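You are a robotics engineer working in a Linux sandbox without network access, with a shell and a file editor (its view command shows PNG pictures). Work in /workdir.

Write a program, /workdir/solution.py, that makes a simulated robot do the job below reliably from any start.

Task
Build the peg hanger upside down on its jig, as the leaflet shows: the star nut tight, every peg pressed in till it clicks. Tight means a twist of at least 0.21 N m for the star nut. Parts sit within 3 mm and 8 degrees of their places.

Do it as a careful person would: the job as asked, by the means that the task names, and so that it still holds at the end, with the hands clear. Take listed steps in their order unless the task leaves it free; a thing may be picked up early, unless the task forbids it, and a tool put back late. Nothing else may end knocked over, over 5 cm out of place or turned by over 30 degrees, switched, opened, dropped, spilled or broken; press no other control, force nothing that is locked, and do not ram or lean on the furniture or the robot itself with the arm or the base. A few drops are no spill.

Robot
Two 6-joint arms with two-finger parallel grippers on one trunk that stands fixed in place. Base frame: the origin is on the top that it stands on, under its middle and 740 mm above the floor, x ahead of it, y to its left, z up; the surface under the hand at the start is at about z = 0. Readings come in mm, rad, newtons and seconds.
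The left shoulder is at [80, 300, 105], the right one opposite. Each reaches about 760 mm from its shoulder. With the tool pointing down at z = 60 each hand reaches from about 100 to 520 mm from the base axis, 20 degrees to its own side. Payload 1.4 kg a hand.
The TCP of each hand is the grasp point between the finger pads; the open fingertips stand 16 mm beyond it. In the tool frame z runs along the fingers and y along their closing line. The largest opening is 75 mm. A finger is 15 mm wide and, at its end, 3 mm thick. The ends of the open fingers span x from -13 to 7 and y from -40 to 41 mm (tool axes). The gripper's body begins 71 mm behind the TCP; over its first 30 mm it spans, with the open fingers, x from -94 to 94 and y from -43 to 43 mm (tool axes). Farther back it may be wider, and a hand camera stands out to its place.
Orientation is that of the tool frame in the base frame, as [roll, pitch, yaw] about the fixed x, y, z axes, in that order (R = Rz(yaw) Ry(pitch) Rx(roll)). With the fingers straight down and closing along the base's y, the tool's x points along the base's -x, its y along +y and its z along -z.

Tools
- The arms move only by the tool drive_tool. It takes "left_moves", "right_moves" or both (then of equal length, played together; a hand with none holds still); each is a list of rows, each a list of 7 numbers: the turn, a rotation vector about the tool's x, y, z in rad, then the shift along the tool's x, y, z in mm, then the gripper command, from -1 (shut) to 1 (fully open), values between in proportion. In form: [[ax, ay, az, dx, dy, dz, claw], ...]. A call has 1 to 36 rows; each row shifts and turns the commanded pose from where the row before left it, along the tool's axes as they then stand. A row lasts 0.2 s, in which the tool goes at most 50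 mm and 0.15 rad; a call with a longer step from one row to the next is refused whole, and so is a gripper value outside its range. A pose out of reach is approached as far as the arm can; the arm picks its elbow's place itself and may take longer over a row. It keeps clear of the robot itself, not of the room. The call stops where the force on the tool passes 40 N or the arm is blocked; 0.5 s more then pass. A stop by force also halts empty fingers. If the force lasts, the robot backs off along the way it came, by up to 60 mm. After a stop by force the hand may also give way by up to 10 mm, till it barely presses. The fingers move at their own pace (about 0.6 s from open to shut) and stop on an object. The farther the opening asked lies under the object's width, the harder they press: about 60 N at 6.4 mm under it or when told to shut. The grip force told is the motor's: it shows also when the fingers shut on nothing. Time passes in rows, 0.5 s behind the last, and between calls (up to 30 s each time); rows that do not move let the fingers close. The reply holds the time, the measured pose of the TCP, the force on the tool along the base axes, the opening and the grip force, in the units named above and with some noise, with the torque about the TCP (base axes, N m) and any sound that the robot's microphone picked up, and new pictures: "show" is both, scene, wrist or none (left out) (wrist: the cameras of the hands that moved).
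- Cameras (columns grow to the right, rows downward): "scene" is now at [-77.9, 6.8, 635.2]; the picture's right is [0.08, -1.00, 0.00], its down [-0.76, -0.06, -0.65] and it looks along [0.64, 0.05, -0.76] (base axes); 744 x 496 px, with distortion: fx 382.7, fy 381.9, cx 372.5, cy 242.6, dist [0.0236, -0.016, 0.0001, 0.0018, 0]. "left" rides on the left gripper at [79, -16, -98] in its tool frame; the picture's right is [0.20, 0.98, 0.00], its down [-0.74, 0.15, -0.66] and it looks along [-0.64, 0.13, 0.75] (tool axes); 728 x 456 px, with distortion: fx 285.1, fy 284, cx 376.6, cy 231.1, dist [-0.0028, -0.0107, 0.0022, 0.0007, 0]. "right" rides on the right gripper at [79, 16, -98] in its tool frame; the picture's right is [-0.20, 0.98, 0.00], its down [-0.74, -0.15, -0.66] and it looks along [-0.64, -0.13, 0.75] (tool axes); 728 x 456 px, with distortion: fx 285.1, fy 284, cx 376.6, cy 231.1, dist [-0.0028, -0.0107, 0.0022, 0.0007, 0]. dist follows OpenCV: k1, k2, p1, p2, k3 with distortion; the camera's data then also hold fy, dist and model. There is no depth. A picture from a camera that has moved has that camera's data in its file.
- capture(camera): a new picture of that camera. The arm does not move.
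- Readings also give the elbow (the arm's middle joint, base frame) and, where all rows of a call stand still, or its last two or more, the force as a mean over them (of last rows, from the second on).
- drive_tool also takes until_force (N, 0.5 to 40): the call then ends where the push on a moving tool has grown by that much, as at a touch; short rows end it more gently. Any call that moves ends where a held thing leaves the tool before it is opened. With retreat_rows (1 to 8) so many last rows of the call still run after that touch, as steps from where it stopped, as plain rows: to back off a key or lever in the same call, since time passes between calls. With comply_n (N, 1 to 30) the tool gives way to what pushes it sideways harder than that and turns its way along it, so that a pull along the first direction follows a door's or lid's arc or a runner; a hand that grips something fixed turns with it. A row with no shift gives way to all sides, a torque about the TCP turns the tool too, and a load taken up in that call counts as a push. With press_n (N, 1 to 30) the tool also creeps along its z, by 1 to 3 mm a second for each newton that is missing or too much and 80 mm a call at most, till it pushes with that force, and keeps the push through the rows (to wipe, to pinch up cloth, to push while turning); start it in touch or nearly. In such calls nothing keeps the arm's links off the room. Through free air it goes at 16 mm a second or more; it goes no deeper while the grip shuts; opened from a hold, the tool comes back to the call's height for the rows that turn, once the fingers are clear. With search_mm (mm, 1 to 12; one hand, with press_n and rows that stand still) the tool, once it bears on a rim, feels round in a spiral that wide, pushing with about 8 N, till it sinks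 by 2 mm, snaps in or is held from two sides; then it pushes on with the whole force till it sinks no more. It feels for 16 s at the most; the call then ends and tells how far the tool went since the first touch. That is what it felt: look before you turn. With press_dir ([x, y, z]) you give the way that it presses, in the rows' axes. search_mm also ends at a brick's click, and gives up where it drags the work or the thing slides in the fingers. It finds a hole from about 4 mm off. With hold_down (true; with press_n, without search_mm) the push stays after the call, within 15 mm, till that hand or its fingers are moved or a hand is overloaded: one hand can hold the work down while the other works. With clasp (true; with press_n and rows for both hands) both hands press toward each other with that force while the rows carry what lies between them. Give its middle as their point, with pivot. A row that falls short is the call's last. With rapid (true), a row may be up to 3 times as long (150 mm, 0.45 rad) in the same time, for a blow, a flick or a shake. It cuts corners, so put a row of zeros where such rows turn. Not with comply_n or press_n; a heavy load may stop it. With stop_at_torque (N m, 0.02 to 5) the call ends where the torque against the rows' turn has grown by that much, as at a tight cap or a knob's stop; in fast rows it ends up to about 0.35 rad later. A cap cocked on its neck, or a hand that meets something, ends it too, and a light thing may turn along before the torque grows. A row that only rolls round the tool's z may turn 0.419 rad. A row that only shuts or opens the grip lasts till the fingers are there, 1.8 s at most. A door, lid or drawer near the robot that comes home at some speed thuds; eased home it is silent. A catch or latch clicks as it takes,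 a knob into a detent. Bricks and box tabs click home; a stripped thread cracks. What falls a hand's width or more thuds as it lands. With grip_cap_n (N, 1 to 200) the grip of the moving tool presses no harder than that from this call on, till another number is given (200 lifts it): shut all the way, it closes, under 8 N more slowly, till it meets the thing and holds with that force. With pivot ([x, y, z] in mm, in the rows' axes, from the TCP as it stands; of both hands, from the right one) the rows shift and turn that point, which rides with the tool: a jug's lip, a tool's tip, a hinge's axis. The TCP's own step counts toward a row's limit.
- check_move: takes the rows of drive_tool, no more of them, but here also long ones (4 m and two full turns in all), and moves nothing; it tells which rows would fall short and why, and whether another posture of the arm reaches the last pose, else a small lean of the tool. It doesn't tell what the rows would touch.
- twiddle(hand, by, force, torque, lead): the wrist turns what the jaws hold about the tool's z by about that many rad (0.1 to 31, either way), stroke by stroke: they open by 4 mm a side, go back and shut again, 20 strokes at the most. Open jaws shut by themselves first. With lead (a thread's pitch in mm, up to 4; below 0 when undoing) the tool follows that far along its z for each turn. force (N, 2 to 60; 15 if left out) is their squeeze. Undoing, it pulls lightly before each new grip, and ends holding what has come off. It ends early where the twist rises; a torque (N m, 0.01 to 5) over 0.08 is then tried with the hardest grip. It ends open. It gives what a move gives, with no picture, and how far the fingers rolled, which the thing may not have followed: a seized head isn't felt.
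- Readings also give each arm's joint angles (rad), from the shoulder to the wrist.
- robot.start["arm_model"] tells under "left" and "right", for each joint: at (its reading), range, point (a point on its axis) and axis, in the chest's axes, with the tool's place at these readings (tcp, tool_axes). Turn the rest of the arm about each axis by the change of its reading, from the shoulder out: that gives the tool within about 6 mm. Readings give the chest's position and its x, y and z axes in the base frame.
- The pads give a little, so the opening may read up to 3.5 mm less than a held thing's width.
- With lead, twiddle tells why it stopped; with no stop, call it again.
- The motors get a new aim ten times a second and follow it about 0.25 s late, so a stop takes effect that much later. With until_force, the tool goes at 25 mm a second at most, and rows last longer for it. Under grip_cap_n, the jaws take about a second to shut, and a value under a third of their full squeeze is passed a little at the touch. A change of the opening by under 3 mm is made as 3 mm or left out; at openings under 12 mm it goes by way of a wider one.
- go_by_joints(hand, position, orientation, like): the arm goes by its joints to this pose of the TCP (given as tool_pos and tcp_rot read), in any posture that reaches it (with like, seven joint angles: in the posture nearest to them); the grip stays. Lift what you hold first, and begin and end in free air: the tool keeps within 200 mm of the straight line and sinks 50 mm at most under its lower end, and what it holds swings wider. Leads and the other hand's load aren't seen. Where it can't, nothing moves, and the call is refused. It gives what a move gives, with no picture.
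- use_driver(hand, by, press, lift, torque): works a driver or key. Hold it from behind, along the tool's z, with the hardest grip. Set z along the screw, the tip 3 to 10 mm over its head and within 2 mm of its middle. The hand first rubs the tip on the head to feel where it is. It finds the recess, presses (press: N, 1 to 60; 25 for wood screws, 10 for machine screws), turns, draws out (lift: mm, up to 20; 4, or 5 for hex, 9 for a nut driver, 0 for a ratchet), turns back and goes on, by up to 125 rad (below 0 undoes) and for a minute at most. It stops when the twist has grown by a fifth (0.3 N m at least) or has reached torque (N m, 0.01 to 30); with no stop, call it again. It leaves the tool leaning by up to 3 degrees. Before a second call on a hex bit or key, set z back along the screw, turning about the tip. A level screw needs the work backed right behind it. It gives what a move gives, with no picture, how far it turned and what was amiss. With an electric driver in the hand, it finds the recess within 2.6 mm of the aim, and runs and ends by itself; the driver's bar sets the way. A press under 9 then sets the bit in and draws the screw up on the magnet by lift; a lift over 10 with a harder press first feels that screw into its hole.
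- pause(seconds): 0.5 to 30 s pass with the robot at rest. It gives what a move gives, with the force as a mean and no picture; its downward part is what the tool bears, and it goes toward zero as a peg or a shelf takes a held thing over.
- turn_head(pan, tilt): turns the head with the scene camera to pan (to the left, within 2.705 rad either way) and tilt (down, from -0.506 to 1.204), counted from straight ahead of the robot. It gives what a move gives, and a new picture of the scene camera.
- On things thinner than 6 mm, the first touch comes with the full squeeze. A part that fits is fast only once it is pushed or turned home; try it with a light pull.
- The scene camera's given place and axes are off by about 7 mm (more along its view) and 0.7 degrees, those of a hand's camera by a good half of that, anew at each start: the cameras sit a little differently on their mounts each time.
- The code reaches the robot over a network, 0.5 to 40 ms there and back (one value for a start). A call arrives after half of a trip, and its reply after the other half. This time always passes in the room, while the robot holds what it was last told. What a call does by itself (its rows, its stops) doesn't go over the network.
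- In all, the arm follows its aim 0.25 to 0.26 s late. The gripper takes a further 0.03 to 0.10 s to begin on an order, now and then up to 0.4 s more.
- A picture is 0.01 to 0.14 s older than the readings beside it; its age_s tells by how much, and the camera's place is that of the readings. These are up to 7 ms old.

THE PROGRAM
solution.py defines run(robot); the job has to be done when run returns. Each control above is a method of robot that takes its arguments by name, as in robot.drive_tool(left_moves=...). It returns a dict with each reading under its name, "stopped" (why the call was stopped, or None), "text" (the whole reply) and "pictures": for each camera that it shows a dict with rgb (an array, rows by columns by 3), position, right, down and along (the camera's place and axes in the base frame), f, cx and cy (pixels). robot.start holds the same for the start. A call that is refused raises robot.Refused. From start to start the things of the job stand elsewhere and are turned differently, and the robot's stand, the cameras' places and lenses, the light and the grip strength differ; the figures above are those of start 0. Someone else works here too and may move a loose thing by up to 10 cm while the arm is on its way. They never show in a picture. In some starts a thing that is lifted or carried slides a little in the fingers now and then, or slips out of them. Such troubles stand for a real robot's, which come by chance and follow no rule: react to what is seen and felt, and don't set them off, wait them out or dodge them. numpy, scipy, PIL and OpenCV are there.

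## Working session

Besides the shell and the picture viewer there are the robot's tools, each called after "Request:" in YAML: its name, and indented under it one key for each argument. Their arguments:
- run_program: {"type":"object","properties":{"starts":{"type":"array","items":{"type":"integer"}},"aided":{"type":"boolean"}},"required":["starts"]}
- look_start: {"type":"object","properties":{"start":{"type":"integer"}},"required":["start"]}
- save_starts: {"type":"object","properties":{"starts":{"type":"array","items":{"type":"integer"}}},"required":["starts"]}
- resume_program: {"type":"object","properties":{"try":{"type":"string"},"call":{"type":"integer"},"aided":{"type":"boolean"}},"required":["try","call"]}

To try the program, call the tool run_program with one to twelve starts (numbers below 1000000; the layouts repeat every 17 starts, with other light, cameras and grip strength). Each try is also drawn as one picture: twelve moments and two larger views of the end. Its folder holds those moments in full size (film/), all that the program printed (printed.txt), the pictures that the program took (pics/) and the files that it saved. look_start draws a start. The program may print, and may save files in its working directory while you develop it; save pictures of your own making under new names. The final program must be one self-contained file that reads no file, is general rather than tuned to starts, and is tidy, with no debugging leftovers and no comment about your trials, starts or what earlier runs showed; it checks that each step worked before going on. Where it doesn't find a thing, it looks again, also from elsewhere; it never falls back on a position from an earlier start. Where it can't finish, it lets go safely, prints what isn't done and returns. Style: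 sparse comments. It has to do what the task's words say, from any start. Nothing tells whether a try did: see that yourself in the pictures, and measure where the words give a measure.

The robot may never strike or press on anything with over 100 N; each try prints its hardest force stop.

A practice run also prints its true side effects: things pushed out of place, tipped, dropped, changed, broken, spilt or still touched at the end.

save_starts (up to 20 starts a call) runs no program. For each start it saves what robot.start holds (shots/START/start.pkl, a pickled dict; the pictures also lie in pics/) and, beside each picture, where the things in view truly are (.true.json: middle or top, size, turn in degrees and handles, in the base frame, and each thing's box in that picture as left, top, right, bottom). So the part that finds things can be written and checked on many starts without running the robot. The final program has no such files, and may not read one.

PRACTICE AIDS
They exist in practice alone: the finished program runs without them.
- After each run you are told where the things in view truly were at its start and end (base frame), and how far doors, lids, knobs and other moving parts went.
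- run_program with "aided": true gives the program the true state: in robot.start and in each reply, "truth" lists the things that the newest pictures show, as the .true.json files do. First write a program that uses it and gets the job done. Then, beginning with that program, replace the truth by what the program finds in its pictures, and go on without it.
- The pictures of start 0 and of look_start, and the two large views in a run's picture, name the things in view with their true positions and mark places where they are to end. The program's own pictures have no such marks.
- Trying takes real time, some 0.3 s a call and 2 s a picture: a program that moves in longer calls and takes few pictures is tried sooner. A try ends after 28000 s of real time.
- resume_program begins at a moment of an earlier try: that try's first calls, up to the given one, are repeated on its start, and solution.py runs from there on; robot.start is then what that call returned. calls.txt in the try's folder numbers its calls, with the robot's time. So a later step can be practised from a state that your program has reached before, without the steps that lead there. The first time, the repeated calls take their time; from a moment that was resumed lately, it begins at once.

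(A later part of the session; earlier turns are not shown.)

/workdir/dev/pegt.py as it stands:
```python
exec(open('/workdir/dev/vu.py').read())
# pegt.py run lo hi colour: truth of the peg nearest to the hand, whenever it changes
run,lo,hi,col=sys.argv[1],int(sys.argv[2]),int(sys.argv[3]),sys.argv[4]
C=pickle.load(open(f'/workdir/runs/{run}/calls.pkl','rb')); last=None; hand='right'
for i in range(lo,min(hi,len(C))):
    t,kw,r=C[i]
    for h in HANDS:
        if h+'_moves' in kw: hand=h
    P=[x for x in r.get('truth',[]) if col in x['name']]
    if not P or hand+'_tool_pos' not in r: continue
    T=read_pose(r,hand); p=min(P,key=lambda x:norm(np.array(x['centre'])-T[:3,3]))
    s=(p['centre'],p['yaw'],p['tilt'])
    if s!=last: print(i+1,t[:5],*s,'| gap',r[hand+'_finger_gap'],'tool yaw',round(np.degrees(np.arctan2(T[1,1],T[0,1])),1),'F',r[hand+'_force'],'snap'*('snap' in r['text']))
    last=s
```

Request:
run_program:
  starts: [87,118,96,122,123,125,127,128]
  aided: true

```text
start 87: the program ran to its end; ended at 1221 s after 1051 calls; force stops 0; side effects: none; picture: runs/035_start87/film.png
truly, at the start (base frame, mm): hanger arm middle [422.0, 352.0, 9.0], turned 6.0 degrees; hanger arm middle [261.0, 424.0, 9.0], turned -1.0 degrees; hanger arm middle [223.0, 468.0, 9.0], turned -178.0 degrees; hanger arm middle [307.0, 577.0, 9.0], turned 27.0 degrees; lock disc middle [475.0, 436.0, 9.0], turned -106.0 degrees; large yellow peg middle [163.0, -115.0, 43.0], turned -111.0 degrees; small red peg middle [182.0, -67.0, 34.0], turned -111.0 degrees; large yellow peg middle [230.0, -85.0, 43.0], turned -111.0 degrees; small red peg middle [144.0, -164.0, 34.0], turned -111.0 degrees; large yellow peg middle [279.0, -104.0, 43.0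], turned -111.0 degrees; small red peg middle [212.0, -134.0, 34.0], turned -111.0 degrees; large yellow peg middle [241.0, -201.0, 43.0], turned -111.0 degrees; small red peg middle [260.0, -152.0, 34.0], turned -111.0 degrees; star nut middle [492.0, -132.0, 17.0], turned -81.0 degrees; green peg middle [193.0, -182.0, 39.0], turned -111.0 degrees; hanger hub middle [320.0, 150.0, 72.0], turned -45.0 degrees
truly, at the end (base frame, mm): hanger arm middle [382.0, 86.0, 102.0], turned -46.0 degrees; hanger arm middle [384.0, 212.0, 102.0], turned 45.0 degrees; hanger arm middle [258.0, 214.0, 102.0], turned 135.0 degrees; hanger arm middle [258.0, 87.0, 102.0], turned -134.0 degrees; lock disc middle [321.0, 151.0, 116.0], turned -169.0 degrees; large yellow peg middle [257.0, 214.0, 139.0], turned -45.0 degrees; small red peg middle [427.0, 255.0, 131.0], turned -135.0 degrees; large yellow peg middle [257.0, 86.0, 139.0], turned -135.0 degrees; small red peg middle [215.0, 257.0, 131.0], turned -45.0 degrees; large yellow peg middle [384.0, 213.0, 139.0], turned -136.0 degrees; small red peg middle [215.0, 43.0, 131.0], turned -134.0 degrees; large yellow peg middle [383.0, 85.0, 139.0], turned -44.0 degrees; small red peg middle [425.0, 42.0, 130.0], turned -45.0 degrees; star nut middle [321.0, 150.0, 141.0], turned -75.0 degrees; green peg middle [321.0, 150.0, 182.0], turned -136.0 degrees; hanger hub middle [321.0, 150.0, 72.0], turned -46.0 degrees
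Trying again: the star nut is not where it was
Trying again: the star nut is not where it was
Trying again: the star nut is not where it was
The peg hanger is built.

start 118: the program ran to its end; ended at 1248 s after 1055 calls; force stops 1, the hardest at 40 N; side effects: none; picture: runs/035_start118/film.png
truly, at the start (base frame, mm): hanger arm middle [481.0, 301.0, 9.0], turned -68.0 degrees; hanger arm middle [542.0, 402.0, 9.0], turned -70.0 degrees; hanger arm middle [618.0, 433.0, 9.0], turned 140.0 degrees; hanger arm middle [687.0, 460.0, 9.0], turned -32.0 degrees; lock disc middle [739.0, 201.0, 9.0], turned -132.0 degrees; large yellow peg middle [186.0, 49.0, 43.0], turned -115.0 degrees; small red peg middle [208.0, 96.0, 34.0], turned -115.0 degrees; large yellow peg middle [255.0, 74.0, 43.0], turned -115.0 degrees; small red peg middle [164.0, 2.0, 34.0], turned -115.0 degrees; large yellow peg middle [302.0, 52.0, 43.0], turned -115.0 degrees; small red peg middle [233.0, 27.0, 34.0], turned -115.0 degrees; large yellow peg middle [258.0, -42.0, 43.0], turned -115.0 degrees; small red peg middle [280.0, 5.0, 34.0], turned -115.0 degrees; star nut middle [379.0, -105.0, 17.0], turned -131.0 degrees; green peg middle [211.0, -20.0, 39.0], turned -115.0 degrees; leaflet middle [579.0, -139.0, 133.0], turned -132.0 degrees
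truly, at the end (base frame, mm): hanger arm middle [402.0, 74.0, 102.0], turned -90.0 degrees; hanger arm middle [492.0, 161.0, 102.0], turned -1.0 degrees; hanger arm middle [314.0, 163.0, 102.0], turned -180.0 degrees; hanger arm middle [404.0, 252.0, 102.0], turned 90.0 degrees; lock disc middle [403.0, 163.0, 116.0], turned -128.0 degrees; large yellow peg middle [404.0, 253.0, 139.0], turned -89.0 degrees; small red peg middle [402.0, 13.0, 131.0], turned -90.0 degrees; large yellow peg middle [493.0, 161.0, 139.0], turned 179.0 degrees; small red peg middle [553.0, 161.0, 131.0], turned 0.0 degrees; large yellow peg middle [313.0, 163.0, 139.0], turned 0.0 degrees; small red peg middle [404.0, 313.0, 131.0], turned -90.0 degrees; large yellow peg middle [402.0, 73.0, 139.0], turned -90.0 degrees; small red peg middle [253.0, 163.0, 131.0], turned 180.0 degrees; star nut middle [403.0, 163.0, 141.0], turned -119.0 degrees; green peg middle [404.0, 163.0, 182.0], turned -93.0 degrees; hanger hub middle [403.0, 163.0, 72.0], turned -91.0 degrees
Trying again: the lock disc is not where it was
The peg hanger is built.

start 96: the program ran to its end; ended at 1158 s after 1023 calls; force stops 0; side effects: none; picture: runs/035_start96/film.png
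truly, at the start (base frame, mm): hanger arm middle [326.0, 223.0, 9.0], turned -9.0 degrees; hanger arm middle [306.0, 289.0, 9.0], turned -11.0 degrees; hanger arm middle [215.0, 372.0, 9.0], turned -156.0 degrees; hanger arm middle [427.0, 439.0, 9.0], turned -14.0 degrees; lock disc middle [476.0, 241.0, 9.0], turned -97.0 degrees; large yellow peg middle [188.0, -249.0, 43.0], turned -127.0 degrees; small red peg middle [220.0, -208.0, 34.0], turned -127.0 degrees; large yellow peg middle [261.0, -239.0, 43.0], turned -127.0 degrees; small red peg middle [157.0, -291.0, 34.0], turned -127.0 degrees; large yellow peg middle [303.0, -271.0, 43.0], turned -127.0 degrees; small red peg middle [230.0, -281.0, 34.0], turned -127.0 degrees; large yellow peg middle [240.0, -354.0, 43.0], turned -127.0 degrees; small red peg middle [271.0, -312.0, 34.0], turned -127.0 degrees; star nut middle [442.0, -276.0, 17.0], turned -97.0 degrees; green peg middle [199.0, -322.0, 39.0], turned -127.0 degrees; peg stand middle [230.0, -281.0, 8.0], turned -127.0 degrees
truly, at the end (base frame, mm): hanger arm middle [382.0, -13.0, 102.0], turned -45.0 degrees; hanger arm middle [256.0, -13.0, 102.0], turned -135.0 degrees; hanger arm middle [257.0, 113.0, 102.0], turned 135.0 degrees; hanger arm middle [383.0, 112.0, 102.0], turned 44.0 degrees; lock disc middle [319.0, 51.0, 116.0], turned -138.0 degrees; large yellow peg middle [384.0, 112.0, 139.0], turned -135.0 degrees; small red peg middle [427.0, 154.0, 130.0], turned -136.0 degrees; large yellow peg middle [382.0, -14.0, 139.0], turned -45.0 degrees; small red peg middle [214.0, 156.0, 131.0], turned -44.0 degrees; large yellow peg middle [257.0, 114.0, 139.0], turned -46.0 degrees; small red peg middle [425.0, -56.0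, 131.0], turned -45.0 degrees; large yellow peg middle [256.0, -13.0, 139.0], turned -134.0 degrees; small red peg middle [214.0, -56.0, 130.0], turned -134.0 degrees; star nut middle [320.0, 50.0, 141.0], turned -74.0 degrees; green peg middle [320.0, 51.0, 182.0], turned -137.0 degrees; peg stand middle [229.0, -280.0, 8.0], turned -128.0 degrees
Trying again: the lock disc is not where it was
The peg hanger is built.

start 122: the program ran to its end; ended at 1008 s after 922 calls; force stops 0; side effects: none; picture: runs/035_start122/film.png
truly, at the start (base frame, mm): hanger arm middle [319.0, -109.0, 9.0], turned 2.0 degrees; hanger arm middle [334.0, 24.0, 9.0], turned -1.0 degrees; hanger arm middle [334.0, 79.0, 9.0], turned 178.0 degrees; hanger arm middle [308.0, 180.0, 9.0], turned 0.0 degrees; lock disc middle [460.0, -62.0, 9.0], turned -110.0 degrees; large yellow peg middle [253.0, -540.0, 43.0], turned -80.0 degrees; small red peg middle [243.0, -489.0, 34.0], turned -80.0 degrees; large yellow peg middle [295.0, -479.0, 43.0], turned -80.0 degrees; small red peg middle [262.0, -591.0, 34.0], turned -80.0 degrees; large yellow peg middle [346.0, -470.0, 43.0], turned -80.0 degrees; small red peg middle [304.0, -530.0, 34.0], turned -80.0 degrees; large yellow peg middle [364.0, -572.0, 43.0], turned -80.0 degrees; small red peg middle [355.0, -521.0, 34.0], turned -80.0 degrees; star nut middle [491.0, -453.0, 17.0], turned -107.0 degrees; green peg middle [313.0, -582.0, 39.0], turned -80.0 degrees; peg stand middle [304.0, -530.0, 8.0], turned -80.0 degrees
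truly, at the end (base frame, mm): hanger arm middle [257.0, -311.0, 102.0], turned -135.0 degrees; hanger arm middle [383.0, -313.0, 102.0], turned -45.0 degrees; hanger arm middle [258.0, -186.0, 102.0], turned 135.0 degrees; hanger arm middle [384.0, -187.0, 102.0], turned 44.0 degrees; lock disc middle [321.0, -249.0, 116.0], turned -110.0 degrees; large yellow peg middle [385.0, -186.0, 139.0], turned 43.0 degrees; small red peg middle [215.0, -142.0, 131.0], turned -45.0 degrees; large yellow peg middle [383.0, -314.0, 139.0], turned -45.0 degrees; small red peg middle [428.0, -144.0, 131.0], turned 44.0 degrees; large yellow peg middle [258.0, -185.0, 139.0], turned -46.0 degrees; small red peg middle [426.0, -356.0, 131.0], turned -45.0 degrees; large yellow peg middle [256.0, -312.0, 139.0], turned -135.0 degrees; small red peg middle [214.0, -354.0, 131.0], turned -135.0 degrees; star nut middle [320.0, -249.0, 141.0], turned -117.0 degrees; green peg middle [320.0, -249.0, 182.0], turned -47.0 degrees; hanger hub middle [320.0, -249.0, 72.0], turned -46.0 degrees
The peg hanger is built.

start 123: the program ran to its end; ended at 1188 s after 1028 calls; force stops 0; side effects: none; picture: runs/035_start123/film.png
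truly, at the start (base frame, mm): hanger arm middle [276.0, 231.0, 9.0], turned -4.0 degrees; hanger arm middle [271.0, 300.0, 9.0], turned 26.0 degrees; hanger arm middle [311.0, 391.0, 9.0], turned -170.0 degrees; hanger arm middle [303.0, 484.0, 9.0], turned 23.0 degrees; lock disc middle [466.0, 240.0, 9.0], turned -64.0 degrees; large yellow peg middle [169.0, -272.0, 43.0], turned -72.0 degrees; small red peg middle [153.0, -222.0, 34.0], turned -72.0 degrees; large yellow peg middle [203.0, -207.0, 43.0], turned -72.0 degrees; small red peg middle [185.0, -321.0, 34.0], turned -72.0 degrees; large yellow peg middle [253.0, -191.0, 43.0], turned -72.0 degrees; small red peg middle [219.0, -256.0, 34.0], turned -72.0 degrees; large yellow peg middle [284.0, -290.0, 43.0], turned -72.0 degrees; small red peg middle [268.0, -240.0, 34.0], turned -72.0 degrees; star nut middle [418.0, -255.0, 17.0], turned -73.0 degrees; green peg middle [234.0, -306.0, 39.0], turned -72.0 degrees; peg stand middle [219.0, -256.0, 8.0], turned -72.0 degrees
truly, at the end (base frame, mm): hanger arm middle [258.0, -14.0, 102.0], turned -134.0 degrees; hanger arm middle [383.0, 113.0, 102.0], turned 46.0 degrees; hanger arm middle [258.0, 113.0, 102.0], turned 135.0 degrees; hanger arm middle [383.0, -13.0, 102.0], turned -45.0 degrees; lock disc middle [320.0, 50.0, 116.0], turned -97.0 degrees; large yellow peg middle [384.0, -14.0, 139.0], turned -44.0 degrees; small red peg middle [214.0, 156.0, 131.0], turned -44.0 degrees; large yellow peg middle [257.0, -14.0, 139.0], turned -134.0 degrees; small red peg middle [215.0, -57.0, 130.0], turned 46.0 degrees; large yellow peg middle [257.0, 114.0, 139.0], turned -44.0 degrees; small red peg middle [425.0, 157.0, 130.0], turned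 44.0 degrees; large yellow peg middle [383.0, 114.0, 139.0], turned 44.0 degrees; small red peg middle [427.0, -56.0, 130.0], turned -44.0 degrees; star nut middle [321.0, 50.0, 141.0], turned -54.0 degrees; green peg middle [321.0, 50.0, 182.0], turned -44.0 degrees; peg stand middle [218.0, -255.0, 8.0], turned -73.0 degrees
Trying again: the hanger arm is not where it was
Trying again: the star nut is not where it was
Trying again: the green peg is not where it was
The peg hanger is built.

start 125: the program ran to its end; ended at 1066 s after 923 calls; force stops 0; side effects: none; picture: runs/035_start125/film.png
truly, at the start (base frame, mm): hanger arm middle [281.0, 243.0, 9.0], turned -3.0 degrees; hanger arm middle [240.0, 293.0, 9.0], turned -9.0 degrees; hanger arm middle [273.0, 380.0, 9.0], turned 170.0 degrees; hanger arm middle [229.0, 466.0, 9.0], turned -17.0 degrees; lock disc middle [466.0, 314.0, 9.0], turned -110.0 degrees; large yellow peg middle [245.0, -226.0, 43.0], turned -55.0 degrees; small red peg middle [215.0, -184.0, 34.0], turned -55.0 degrees; large yellow peg middle [258.0, -154.0, 43.0], turned -55.0 degrees; small red peg middle [275.0, -269.0, 34.0], turned -55.0 degrees; large yellow peg middle [300.0, -124.0, 43.0], turned -55.0 degrees; small red peg middle [288.0, -196.0, 34.0], turned -55.0 degrees; large yellow peg middle [360.0, -209.0, 43.0], turned -55.0 degrees; small red peg middle [330.0, -166.0, 34.0], turned -55.0 degrees; star nut middle [532.0, -146.0, 17.0], turned -79.0 degrees; green peg middle [318.0, -239.0, 39.0], turned -55.0 degrees; peg stand middle [288.0, -196.0, 8.0], turned -55.0 degrees
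truly, at the end (base frame, mm): hanger arm middle [384.0, 112.0, 102.0], turned 44.0 degrees; hanger arm middle [257.0, -13.0, 102.0], turned -135.0 degrees; hanger arm middle [258.0, 113.0, 102.0], turned 135.0 degrees; hanger arm middle [382.0, -14.0, 102.0], turned -45.0 degrees; lock disc middle [321.0, 49.0, 116.0], turned -151.0 degrees; large yellow peg middle [385.0, 112.0, 139.0], turned 45.0 degrees; small red peg middle [427.0, 154.0, 131.0], turned 46.0 degrees; large yellow peg middle [383.0, -14.0, 139.0], turned -45.0 degrees; small red peg middle [213.0, -56.0, 131.0], turned 46.0 degrees; large yellow peg middle [257.0, 114.0, 139.0], turned -44.0 degrees; small red peg middle [425.0, -57.0, 131.0], turned -45.0 degrees; large yellow peg middle [256.0, -13.0, 139.0], turned 45.0 degrees; small red peg middle [215.0, 156.0, 130.0], turned -45.0 degrees; star nut middle [320.0, 50.0, 141.0], turned -75.0 degrees; green peg middle [320.0, 50.0, 182.0], turned -46.0 degrees; peg stand middle [288.0, -197.0, 8.0], turned -55.0 degrees
Trying again: the red peg does not click in
The peg hanger is built.

start 127: the program ran to its end; ended at 1313 s after 1207 calls; force stops 0; side effects: none; picture: runs/035_start127/film.png
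truly, at the start (base frame, mm): hanger arm middle [311.0, 229.0, 9.0], turned -11.0 degrees; hanger arm middle [397.0, 297.0, 9.0], turned 0.0 degrees; hanger arm middle [221.0, 354.0, 9.0], turned 153.0 degrees; hanger arm middle [312.0, 477.0, 9.0], turned -21.0 degrees; lock disc middle [542.0, 284.0, 9.0], turned -115.0 degrees; large yellow peg middle [182.0, -275.0, 43.0], turned -103.0 degrees; small red peg middle [194.0, -225.0, 34.0], turned -103.0 degrees; large yellow peg middle [245.0, -237.0, 43.0], turned -103.0 degrees; small red peg middle [171.0, -326.0, 34.0], turned -103.0 degrees; large yellow peg middle [296.0, -248.0, 43.0], turned -103.0 degrees; small red peg middle [233.0, -287.0, 34.0], turned -103.0 degrees; large yellow peg middle [272.0, -350.0, 43.0], turned -103.0 degrees; small red peg middle [284.0, -299.0, 34.0], turned -103.0 degrees; star nut middle [465.0, -114.0, 17.0], turned -110.0 degrees; green peg middle [221.0, -338.0, 39.0], turned -103.0 degrees; peg stand middle [233.0, -287.0, 8.0], turned -103.0 degrees
truly, at the end (base frame, mm): hanger arm middle [383.0, -12.0, 102.0], turned -44.0 degrees; hanger arm middle [382.0, 114.0, 102.0], turned 46.0 degrees; hanger arm middle [257.0, 114.0, 102.0], turned 135.0 degrees; hanger arm middle [257.0, -12.0, 102.0], turned -135.0 degrees; lock disc middle [320.0, 51.0, 116.0], turned -167.0 degrees; large yellow peg middle [256.0, -13.0, 139.0], turned -134.0 degrees; small red peg middle [426.0, -54.0, 131.0], turned -44.0 degrees; large yellow peg middle [257.0, 115.0, 139.0], turned -45.0 degrees; small red peg middle [425.0, 158.0, 130.0], turned 46.0 degrees; large yellow peg middle [383.0, 115.0, 139.0], turned -137.0 degrees; small red peg middle [214.0, -56.0,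 131.0], turned -134.0 degrees; large yellow peg middle [383.0, -12.0, 139.0], turned -44.0 degrees; small red peg middle [214.0, 157.0, 131.0], turned -45.0 degrees; star nut middle [320.0, 51.0, 141.0], turned -134.0 degrees; green peg middle [321.0, 52.0, 182.0], turned -136.0 degrees; peg stand middle [233.0, -287.0, 8.0], turned -104.0 degrees
The peg hanger is built.

start 128: the program ran to its end; ended at 1015 s after 917 calls; force stops 0; side effects: none; picture: runs/035_start128/film.png
truly, at the start (base frame, mm): hanger arm middle [322.0, 336.0, 9.0], turned -12.0 degrees; hanger arm middle [352.0, 430.0, 9.0], turned -15.0 degrees; hanger arm middle [253.0, 484.0, 9.0], turned 177.0 degrees; hanger arm middle [302.0, 554.0, 9.0], turned -8.0 degrees; lock disc middle [501.0, 410.0, 9.0], turned -89.0 degrees; large yellow peg middle [179.0, -103.0, 43.0], turned -123.0 degrees; small red peg middle [207.0, -59.0, 34.0], turned -123.0 degrees; large yellow peg middle [251.0, -88.0, 43.0], turned -123.0 degrees; small red peg middle [151.0, -147.0, 34.0], turned -123.0 degrees; large yellow peg middle [295.0, -116.0, 43.0], turned -123.0 degrees; small red peg middle [223.0, -131.0, 34.0], turned -123.0 degrees; large yellow peg middle [238.0, -203.0, 43.0], turned -123.0 degrees; small red peg middle [266.0, -160.0, 34.0], turned -123.0 degrees; star nut middle [445.0, -40.0, 17.0], turned -128.0 degrees; green peg middle [195.0, -175.0, 39.0], turned -123.0 degrees; peg stand middle [223.0, -131.0, 8.0], turned -123.0 degrees
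truly, at the end (base frame, mm): hanger arm middle [383.0, 213.0, 102.0], turned 45.0 degrees; hanger arm middle [384.0, 88.0, 102.0], turned -44.0 degrees; hanger arm middle [258.0, 214.0, 102.0], turned 135.0 degrees; hanger arm middle [258.0, 88.0, 102.0], turned -134.0 degrees; lock disc middle [320.0, 151.0, 116.0], turned -92.0 degrees; large yellow peg middle [258.0, 214.0, 139.0], turned -45.0 degrees; small red peg middle [426.0, 256.0, 130.0], turned -135.0 degrees; large yellow peg middle [384.0, 214.0, 139.0], turned -135.0 degrees; small red peg middle [428.0, 46.0, 131.0], turned -44.0 degrees; large yellow peg middle [257.0, 87.0, 139.0], turned -134.0 degrees; small red peg middle [216.0, 257.0, 131.0], turned -45.0 degrees; large yellow peg middle [385.0, 88.0, 139.0], turned -43.0 degrees; small red peg middle [216.0, 44.0, 131.0], turned -134.0 degrees; star nut middle [321.0, 151.0, 141.0], turned 165.0 degrees; green peg middle [320.0, 150.0, 182.0], turned -135.0 degrees; hanger hub middle [320.0, 151.0, 72.0], turned -45.0 degrees
The peg hanger is built.
```

```bash
cd /workdir && n=$(grep -n "star nut is not" runs/035_start87/trace.txt | head -1 | cut -d: -f1); sed -n "$((n-6)),$((n+36))p" runs/035_start87/trace.txt | grep -v "track miss\|settle" | cut -c1-200; python dev/pegt.py 035_start87 1 330 "star nut" | head -20; grep -c . runs/035_start127/trace.txt; grep "MAKE_WAY\|PUT DOWN\|DRAG" runs/035_start*/trace.txt | cut -c1-150
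```

```text
[247]    feel_in left 0.1
[250] look#46 l cam [-0.2 -0.3  0.5 -0.1 -0.1  0.1] hu:0.61/113 ji:0.72/126 st:0.82/20 ye:0.85/75 ye:0.84/40 re:0.83/41 ba:0.83/169 ba:0.91/32 ba:0.87/34 di:0.76/216 ba:0.88/113
[250]    seated disc [ 0.8 -0.1  0.3 -0.1 -0.1 -0.1]
[250] PICK left nut[491, -119, 0]100 lean 40 w 33 at [ 4.0  2.3 18.3] heading -150 real 220
[253] look#47 l cam [ 0.1 -1.7  0.1  0.3  0.0  0.0] nu:0.27/163
[253] TROUBLE the star nut is not where it was
[253] SEEK nut[491, -119, 0]100 
[257] look#48 r cam [ 1.9  1.7  0.5 -0.6  0.1  0.3] ji:0.72/45 ba:0.87/74
[260] look#49 r cam [ 0.1  0.0 -0.2  0.1 -0.0 -0.0] nu:0.77/183
[260]    . inspect True nut[487, -120, 0]-19
[260] seek ends None nut[487, -120, 0]-19
[260] PICK left nut[487, -120, 0]-19 lean 40 w 33 at [-4.0  2.3 18.3] heading -30 real 236
[264] look#50 l cam [-0.0 -1.3 -0.0  0.2  0.0 -0.0] nu:0.29/171
[264] TROUBLE the star nut is not where it was
[264] SEEK nut[487, -120, 0]-19 
[268] look#51 r cam [ 0.7  0.8  0.2 -0.3  0.0  0.2] ji:0.73/48 ba:0.85/77
[271] look#52 r cam [ 0.0 -0.2  0.0  0.1 -0.0 -0.0] nu:0.75/181
[271]    . inspect True nut[487, -120, 0]41
[271] seek ends None nut[487, -120, 0]41
[271] PICK left nut[487, -120, 0]41 lean 40 w 33 at [ 0.0  4.6 18.3] heading -90 real 254
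[275] look#53 l cam [ 0.3 -0.3 -0.2  0.1  0.0  0.1] nu:0.75/156
[277] look#54 l cam [ 0.0  0.6  0.2 -0.1 -0.0 -0.0] nu:0.33/178
[277] TROUBLE the star nut is not where it was
[277] SEEK nut[493, -120, 0]42 
[281] look#55 r cam [ 0.3  1.2  0.3 -0.4 -0.0  0.2] ji:0.71/45 ba:0.85/74
[284] look#56 r cam [-0.0 -0.3 -0.0  0.2 -0.0  0.0] nu:0.74/180
[284]    . inspect True nut[487, -120, 0]40
[284] seek ends None nut[487, -120, 0]40
[284] PICK right nut[487, -120, 0]40 lean 40 w 33 at [-4.0  2.3 18.3] heading -30 real 273
[287] look#57 r cam [ 0.1  1.7  0.4 -0.2  0.0  0.0] nu:0.75/165
[289] look#58 r cam [ 0.1  0.5  0.2 -0.1  0.0  0.0] nu:0.79/180
[294]    . shut 32.5 56.8
[296] look#59 r cam [0.0 0.0 0.0 0.0 0.0 0.0] nu*:0.70/49
[296]       hold moved (tool axes) [ 0.6 -0.4 -0.9] [ 0.5 -0.2 -0.0] part at [ -77.5 -321.2   39.0] [-0.2  0.4 -6.3]
[298] look#60 r cam [-0.6 -0.6  0.4  0.2  0.1 -0.3] hu:0.65/65 ji:0.73/113 ba:0.75/47 ba:0.83/206 ba:0.88/190 di:0.79/182 nu*:0.60/48
[298]       hold moved (tool axes) [ 0.2  0.2 -0.2] [-0.1 -0.0  0.2] part at [ -2.7  -1.5 170.2] [-0.1  0.3 39.8]
2 drive [492.0, -132.0, 17.0] -81.0 0 | gap 75.0 tool yaw 65.1 F [-1.3, -0.3, -2.1] 
294 drive [492.0, -133.0, 17.0] -81.0 0 | gap 32.5 tool yaw 96.2 F [0.0, 0.0, 0.1] 
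295 drive [490.0, -134.0, 55.0] -81.0 1 | gap 32.3 tool yaw 96.2 F [-0.5, -0.9, -2.0] 
297 drive [318.0, 147.0, 186.0] -35.0 0 | gap 32.3 tool yaw 142.1 F [-2.4, -3.9, -3.1] 
299 drive [319.0, 149.0, 162.0] -35.0 1 | gap 32.3 tool yaw 142.2 F [2.0, 3.4, 1.4] 
301 drive [320.0, 151.0, 161.0] -35.0 0 | gap 32.3 tool yaw 142.3 F [0.7, 4.0, 3.2] 
302 drive [319.0, 150.0, 158.0] -35.0 0 | gap 32.3 tool yaw 142.4 F [1.8, 4.7, 2.6] 
304 drive [319.0, 151.0, 158.0] -35.0 0 | gap 32.3 tool yaw 142.4 F [3.5, 5.7, 2.5] 
305 drive [319.0, 150.0, 157.0] -35.0 0 | gap 32.3 tool yaw 142.6 F [-0.2, 1.7, 0.7] 
306 drive [319.0, 150.0, 155.0] -35.0 0 | gap 32.3 tool yaw 142.7 F [1.8, 3.1, 0.7] 
307 drive [319.0, 150.0, 153.0] -35.0 0 | gap 32.3 tool yaw 142.6 F [5.5, 9.9, 4.2] 
308 drive [319.0, 150.0, 150.0] -35.0 0 | gap 32.3 tool yaw 142.6 F [1.7, 2.8, 0.7] 
309 drive [319.0, 150.0, 149.0] -35.0 0 | gap 32.3 tool yaw 142.5 F [2.2, 3.9, 2.3] 
310 drive [319.0, 150.0, 149.0] -35.0 1 | gap 32.3 tool yaw 142.5 F [6.1, 9.5, 5.0] 
311 drive [319.0, 150.0, 149.0] -35.0 0 | gap 46.3 tool yaw 142.6 F [-1.6, -4.4, -1.5] 
324 drive [320.0, 150.0, 149.0] -94.0 0 | gap 31.7 tool yaw 26.6 F [0.5, -1.7, 2.6] 
325 drive [320.0, 150.0, 149.0] -122.0 0 | gap 31.7 tool yaw -1.3 F [-0.1, -1.0, 0.9] 
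330 drive [320.0, 150.0, 149.0] -121.0 0 | gap 31.8 tool yaw 119.6 F [-1.2, 0.9, 0.1] 
1107
runs/035_start118/trace.txt:[185] MAKE_WAY bar[617, 515, 0]-29 
runs/035_start118/trace.txt:[185] DRAG bar[617, 515, 0]-29 
runs/035_start118/trace.txt:[203] PUT DOWN [111.8 -44.9   0.0] -90 0
runs/035_start118/trace.txt:[251] MAKE_WAY disc[734, 221, 0]-10 
runs/035_start118/trace.txt:[251] DRAG disc[734, 221, 0]-10 
runs/035_start118/trace.txt:[263] MAKE_WAY disc[735, 227, 0]-2 
runs/035_start118/trace.txt:[263] DRAG disc[735, 227, 0]-2 
runs/035_start122/trace.txt:[139] MAKE_WAY bar[261, -114, 0]4 
runs/035_start122/trace.txt:[139] DRAG bar[261, -114, 0]4 
runs/035_start127/trace.txt:[949] MAKE_WAY red[160, -328, 15]78 
runs/035_start127/trace.txt:[962] PUT DOWN [ 184.6 -226.9   15.0] -149 0
runs/035_start96/trace.txt:[845] MAKE_WAY red[154, -292, 15]51 
runs/035_start96/trace.txt:[859] PUT DOWN [ 300.1 -274.9   15.0] 97 0
```

```bash
cd /workdir && cat dev/show.py | head -40; cat dev/vu.py | head -40; sed -n 225,323p src/c_vision.py
```

```text
exec(open('/workdir/dev/vu.py').read())
# show.py run look[:kind[:half]] ...
L=looks(sys.argv[1]); ims=[]
for a in sys.argv[2:]:
    p=a.split(':'); v,B=unpack(L[int(p[0])])
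    if len(p)==1: im=draw(v,B,1)
    else:
        kind=p[1].rstrip('*'); c=[b for b in B if b.kind.startswith(kind) and b.held==p[1].endswith('*')]
        b=min(c,key=lambda b:norm(b.in_camera(v)[:3,3])); half=int(p[2]) if len(p)>2 else 90
        im=around(v,B,apply(v.T@b.in_camera(v),b.shape.middle),half,max(2,round(300/half)))
    ims.append(im)
mont(ims,'/tmp/s.png',3 if len(ims)>4 else 2,640)
import pickle,time,json,sys,glob,os
for f in sorted(glob.glob('/workdir/src/*.py')): exec(compile(open(f).read(),f,'exec'))
np.set_printoptions(suppress=True, linewidth=170, precision=2)
def load(run): return pickle.load(open(f'/workdir/runs/{run}/log.pkl','rb'))
def shot(s): return pickle.load(open(f'/workdir/shots/{s}/start.pkl','rb'))
def truth(s):
    T={}
    for f in glob.glob(f'/workdir/shots/{s}/pics/*.true.json'):
        for t in json.load(open(f))['things']: T[(t['name'],tuple(t['centre']))]=t
    return list(T.values())
def draw(view,bodies,sc=3,box=None,rot=True,blockers=(),gamma=.75):
    im=cv2.resize((255*(view.rgb/255)**gamma).astype(np.uint8)[...,::-1],None,fx=sc,fy=sc,interpolation=cv2.INTER_CUBIC)
    pts=[]
    if len(bodies): solids=solids_seen(view,[*bodies,*blockers])
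    for b in bodies:
        idx=visible_edges(view,b,solids)[0]
        uv=view.pixels(apply(b.in_camera(view),b.shape.points[idx])); pts.append(uv)
        for u,v in (uv+.5)*sc-.5: cv2.circle(im,(int(u*16),int(v*16)),14,(255,0,255),-1,cv2.LINE_AA,4)
    if box is not None:
        p=np.vstack([pts[i] for i in box])
        if len(p):
            lo=np.maximum(p.min(0)-15,0)*sc; hi=(p.max(0)+15)*sc
            im=im[int(lo[1]):int(hi[1]),int(lo[0]):int(hi[0])]
    return im[::-1,::-1].copy() if rot else im
def mont(ims,out,cols,W=None):
    if W: ims=[cv2.resize(i,None,fx=min(W/i.shape[1],W*.75/i.shape[0]),fy=min(W/i.shape[1],W*.75/i.shape[0]),interpolation=cv2.INTER_AREA) for i in ims]
    H=max(i.shape[0] for i in ims); W=max(i.shape[1] for i in ims)
    ims=[cv2.copyMakeBorder(i,0,H-i.shape[0],0,W-i.shape[1],0) for i in ims]
    while len(ims)%cols: ims.append(np.zeros_like(ims[0]))
    cv2.imwrite(out,np.vstack([np.hstack(ims[i:i+cols]) for i in range(0,len(ims),cols)]))
def looks(run): return pickle.load(open(f'/workdir/runs/{run}/looks.pkl','rb'))
def unpack(L):
    v=View.__new__(View); v.rgb=L['rgb'].astype(np.float32); v.K=L['K']; v.dist=L['dist']; v.T=L['T']; v.expected=L['expected']; v.spread=L['spread']
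    v.size=np.array(v.rgb.shape[1::-1]); v.hidden=np.unpackbits(L['hidden'])[:v.rgb.shape[0]*v.rgb.shape[1]].reshape(v.rgb.shape[:2])>0; v.maps={}
    B=[]
    for kind,state,T,exp,slack,held,sup,seen in L['bodies']:
        b=Body(SHAPES[kind],T,slack,held); b.expected=exp; b.kind=kind; b.state=state; b.seen=seen; b.support=sup; B.append(b)
    return v,B
def around(v,B,X,half,sc=5,marks=True):
    u,w=v.project(np.array(X,float)[None])[0]
                    J[:, :6] = camera
                if b.slack is not None:
                    k = 6 + 6 * loose.index(b)
                    J[:, k:k + 6] = own
                w = w * c['weight'] / (0.5 + sigma) ** 2
                H += J.T @ (J * w[:, None])
                rhs += J.T @ (w * residual)
            for k, thing in enumerate([view] + loose):
                s = slice(6 * k, 6 * k + 6)
                H[s, s] += priors[k]
                rhs[s] -= priors[k] @ offset(start[k], thing.T)
            cov = np.linalg.inv(H)
            step = cov @ rhs
            for k, thing in list(enumerate([view] + loose))[steady:]:
                thing.T = nudged(thing.T, step[6 * k:6 * k + 6])
                thing.cov = cov[6 * k:6 * k + 6, 6 * k:6 * k + 6]
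    return sum(b.support * b.seen for b in bodies)


# ---------------------------------------------------------------- searching a picture

UNSEEN = 0.3


def centre_on_colour(view, body, within=14.):
    """Shifts a body on its level to where its outline best fits a patch of its colour."""
    inside = view.covered_by([body])
    rim = view.covered_by([body], 4) & ~inside
    middle = apply(body.T, body.shape.middle)
    slopes = (view.project(middle + np.eye(3)[:2]) - view.project(middle)).T
    reach = int(np.abs(slopes).max() * within) + 1
    if inside.any() and rim.any() and reach < 60:
        image = np.pad(np.where(view.hidden, UNSEEN, view.colour(body.shape.colour)), reach, constant_values=UNSEEN)
        pattern = inside / inside.sum() - rim / rim.sum()
        best = cv2.minMaxLoc(cv2.matchTemplate(image.astype(np.float32), pattern.astype(np.float32), cv2.TM_CCORR))[3]
        shift = np.linalg.lstsq(slopes, np.subtract(best, reach), rcond=.05)[0]
        body.T = body.expected = shifted(body.T, np.r_[shift, 0])


def pattern_scores(view, image, inside, outside, places, yaws, strict=1.):
    """How much more of the image's colour lies at the inside points than at the outside ones, by place and yaw."""
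    image = np.where(view.hidden, UNSEEN, image).astype(np.float32)
    points, to_camera = np.vstack([inside, outside]), inv(view.T)
    origins = apply(to_camera, places).astype(np.float32)[:, None]
    scores = np.zeros((len(places), len(yaws)))
    for k, yaw in enumerate(yaws):
        uv = view.pixels(origins + (points @ (to_camera[:3, :3] @ rz(yaw)).T).astype(np.float32)).astype(np.float32)
        value = cv2.remap(image, uv[..., 0], uv[..., 1], cv2.INTER_LINEAR, borderValue=UNSEEN)
        scores[:, k] = value[:, :len(inside)].mean(1) - ramp(value[:, len(inside):], UNSEEN, 1).sum(1) * strict / max(len(outside), 1)
    return scores


def grid_round(near, within, pitch, z):
    steps = np.arange(-within, within + 1., pitch)
    return at_level(np.stack(np.meshgrid(steps, steps), -1).reshape(-1, 2) + near[:2], z)


def coloured_places(view, image, z, pitch, near, within):
    """Grid points at height z whose pixels have the colour."""
    X = grid_round(near, within, pitch, z)
    C = apply(inv(view.T), X)
    uv = view.pixels(C)
    keep = (C[:, 2] > 30) & (norm(C[:, :2]) < 1.7 * C[:, 2]) & view.shows(uv)
    keep &= (np.min([norm(X - base) for base in BASE.values()], 0) < REACH) & (X[:, 0] > 0) & (norm(X[:, :2]) > 80)
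    X, ij = X[keep], uv[keep].round().astype(int)
    X = X[image[ij[:, 1], ij[:, 0]] > 0.4]
    return X[::1 + len(X) // 12000]


def best_places(scores, places, yaws, spacing, count, least):
    top, found = scores.max(1), []
    while len(found) < count and len(top) and top.max() > least:
        i = top.argmax()
        found.append((upright(*places[i], yaws[scores[i].argmax()]), top[i]))
        top[norm(places - places[i]) < spacing] = -1
    return found


def search(view, image, shape, rest, near, within, count, yaws):
    """Likely poses of a shape that lies as in the pose rest, but anywhere and at any of the yaws."""
    corners = apply(rest, shape.corners)
    low, high = corners.min(0), corners.max(0)
    middle = (low + high) / 2
    hull = corners[ConvexHull(corners[:, :2]).vertices, :2] - middle[:2]
    ends = np.roll(hull, -1, 0)
    run = np.r_[0, np.cumsum(norm(ends - hull))]
    at = np.linspace(0, run[-1], 24, endpoint=False)
    rim = np.stack([np.interp(at, run, np.r_[hull[:, k], hull[0, k]]) for k in (0, 1)], 1)
    away = unit(np.roll(rim, -1, 0) - np.roll(rim, 1, 0))[:, ::-1] * [1, -1]
    narrow = (high - low)[:2].min()
    level = low[2] + min(high[2] - low[2], 22) * .55
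    inside = at_level(np.vstack([rim - away * min(.3 * narrow, 6), rim[::3] / 2]), 0)
    outside = at_level(rim + away * (4 + (high[2] - low[2]) * .5 if high[2] - low[2] < 35 else 14), 0)
    places = coloured_places(view, image, level, 3., near, within)
    if not len(places):
        return []
    scores = pattern_scores(view, image, inside, outside, places, yaws, 2)
    origin = pose(-np.r_[middle[:2], level]) @ rest
    return [T @ origin for T, _ in best_places(scores, places, yaws, max(narrow * .7, 12), count, .38)]
```

```bash
cd /workdir && python dev/show.py 035_start87 47:nut:80 50:nut:80 53:nut:80 54:nut:90 && sed -n 128,224p src/c_vision.py
```

```text
        self.shape, self.T, self.expected, self.held = shape, T, T, held
        self.slack = None if slack is None else np.array(slack, float)
        self.weight, self.support, self.seen, self.cov = shape.weight, 0., 0., None

    def found(self, least=15):
        return self.seen >= least and self.support > 0.5

    def in_camera(self, view):
        return self.T if self.held else inv(view.T) @ self.T


def visible_edges(view, body, solids):
    """Indices of the body's edge points that the picture should show, about 3 px apart."""
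    e, C = body.shape, body.in_camera(view)
    eye = inv(C)[:3, 3]
    sight = unit(eye - e.points)
    f1, f2 = np.sum(sight * e.normal1, 1), np.sum(sight * e.normal2, 1)
    outline = (f1 > 0) != (f2 > 0)
    narrow = (np.minimum(f1, f2) > 0) & (np.minimum(f1, f2) < 0.1)
    keep = np.where(e.smooth, outline, np.maximum(f1, f2) > 0.03) & ~(narrow & ~e.smooth & (e.inner == 0))
    across = norm(np.cross(sight, e.tangents))
    keep &= (across > 0.3) & (e.rank < across * e.spacing * view.K[0, 0] / norm(eye - e.points) / 3)
    idx = np.nonzero(keep)[0]
    X = apply(C, e.points[idx])
    shown = (X[:, 2] > 15) & view.shows(view.pixels(X))
    idx = idx[shown][unhidden(solids, X[shown])]
    return idx, outline[idx], (e.normal1 + e.normal2)[idx]


def edge_candidates(view, body, solids, reach):
    """For each visible edge point: its pixel, the direction across the edge, and the likely edges on that line."""
    idx, outline, out = visible_edges(view, body, solids)
    if len(idx) < 3:
        return None
    e, C = body.shape, body.in_camera(view)
    X = apply(C, e.points[idx])
    uv = view.pixels(X)
    along = unit(view.pixels(X + 0.1 * e.tangents[idx] @ C[:3, :3].T) - uv)
    n = along[:, ::-1] * [1, -1]
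    rim = e.inner[idx] > 0
    out = np.where(rim[:, None], e.normal2[idx], out)
    n *= np.where(np.sum((view.pixels(X + 0.1 * out @ C[:3, :3].T) - uv) * n, 1) < 0, -1, 1)[:, None]
    steps = np.arange(-reach - 3, reach + 4.)
    line = uv[:, None] + steps[:, None] * n[:, None]
    rgb = sum(sample(view.rgb, line + k * along[:, None]) for k in (-1, 0, 1)) / 3
    slope = (rgb[:, 2:] - rgb[:, :-2]) / 2
    grad = norm(slope)
    mid, low, high = grad[:, 2:-2], grad[:, 1:-3], grad[:, 3:-1]
    where = steps[3:-3] + np.clip(0.5 * (high - low) / np.maximum(2 * mid - low - high, 1e-6), -.5, .5)
    contrast = mid / (norm(rgb[:, 3:-3]) + 40)
    like = (mid >= low) * (mid > high) * contrast ** 2 / (contrast ** 2 + 0.025 ** 2)
    match = sample(view.colour(e.colour), line)
    inside, outside = np.maximum(match[:, :-6], match[:, 1:-5]), match[:, 6:]
    darker = slope[:, 2:-2].sum(-1) < 0
    like *= np.where(rim[:, None], (0.1 + 0.9 * inside) * darker,
                     np.where(outline[:, None], (0.03 + 0.97 * inside) * (1 - 0.6 * outside),
                              (0.1 + 0.9 * inside) * (0.3 + 0.7 * outside) * 0.6))
    like *= view.shows(line[:, 3:-3], 1)
    best = np.argsort(-like, 1)[:, :4]
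    return dict(idx=idx, points=e.points[idx], uv=uv, n=n, weight=body.weight[idx],
                where=np.take_along_axis(where, best, 1), like=np.take_along_axis(like, best, 1))


def edge_pull(view, body, c, sigma):
    """Residuals across the edges, their weights, and their slopes for the body's and the camera's pose."""
    C = body.in_camera(view)
    X = apply(C, c['points'])
    miss = c['where'] - np.sum((view.pixels(X) - c['uv']) * c['n'], 1)[:, None]
    w = c['like'] * np.exp(-0.5 * (miss / sigma) ** 2)
    total = w.sum(1)
    residual = (w * miss).sum(1) / np.maximum(total, 1e-9)
    g = c['n'] * view.K[0, 0] / X[:, 2:]
    g = np.c_[g, -np.sum(g * X[:, :2], 1) / X[:, 2]]
    own = g @ C[:3, :3]
    return residual, total / (total + 0.08), np.c_[own, np.cross(c['points'], own)], -np.c_[g, np.cross(X, g)]


def fit(view, bodies, reaches=(10, 5, 3), blockers=(), steady=False):
    """Moves the camera and the bodies, as far as their slack lets them, till the shapes lie on the picture's edges."""
    loose = [b for b in bodies if b.slack is not None]
    start = [view.T if steady else view.expected] + [b.expected for b in loose]
    priors = [np.eye(6) * 1e12 if steady else np.linalg.inv(view.spread)]
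    priors += [np.diag(b.slack ** -2.) if b.slack.ndim == 1 else np.linalg.inv(b.slack) for b in loose]
    size = 6 * len(start)
    for reach in reaches:
        solids = solids_seen(view, [*bodies, *blockers])
        found = [(b, edge_candidates(view, b, solids, reach)) for b in bodies]
        for sigma in np.geomspace(reach * 0.6, max(reach * 0.2, 0.6), 5):
            H, rhs = np.zeros((size, size)), np.zeros(size)
            for b, c in found:
                if c is None:
                    b.support = b.seen = 0.
                    continue
                residual, w, own, camera = edge_pull(view, b, c, sigma)
                b.seen, b.support = c['weight'].sum(), np.average(w, weights=c['weight'])
                J = np.zeros((len(w), size))
                if not b.held:
```

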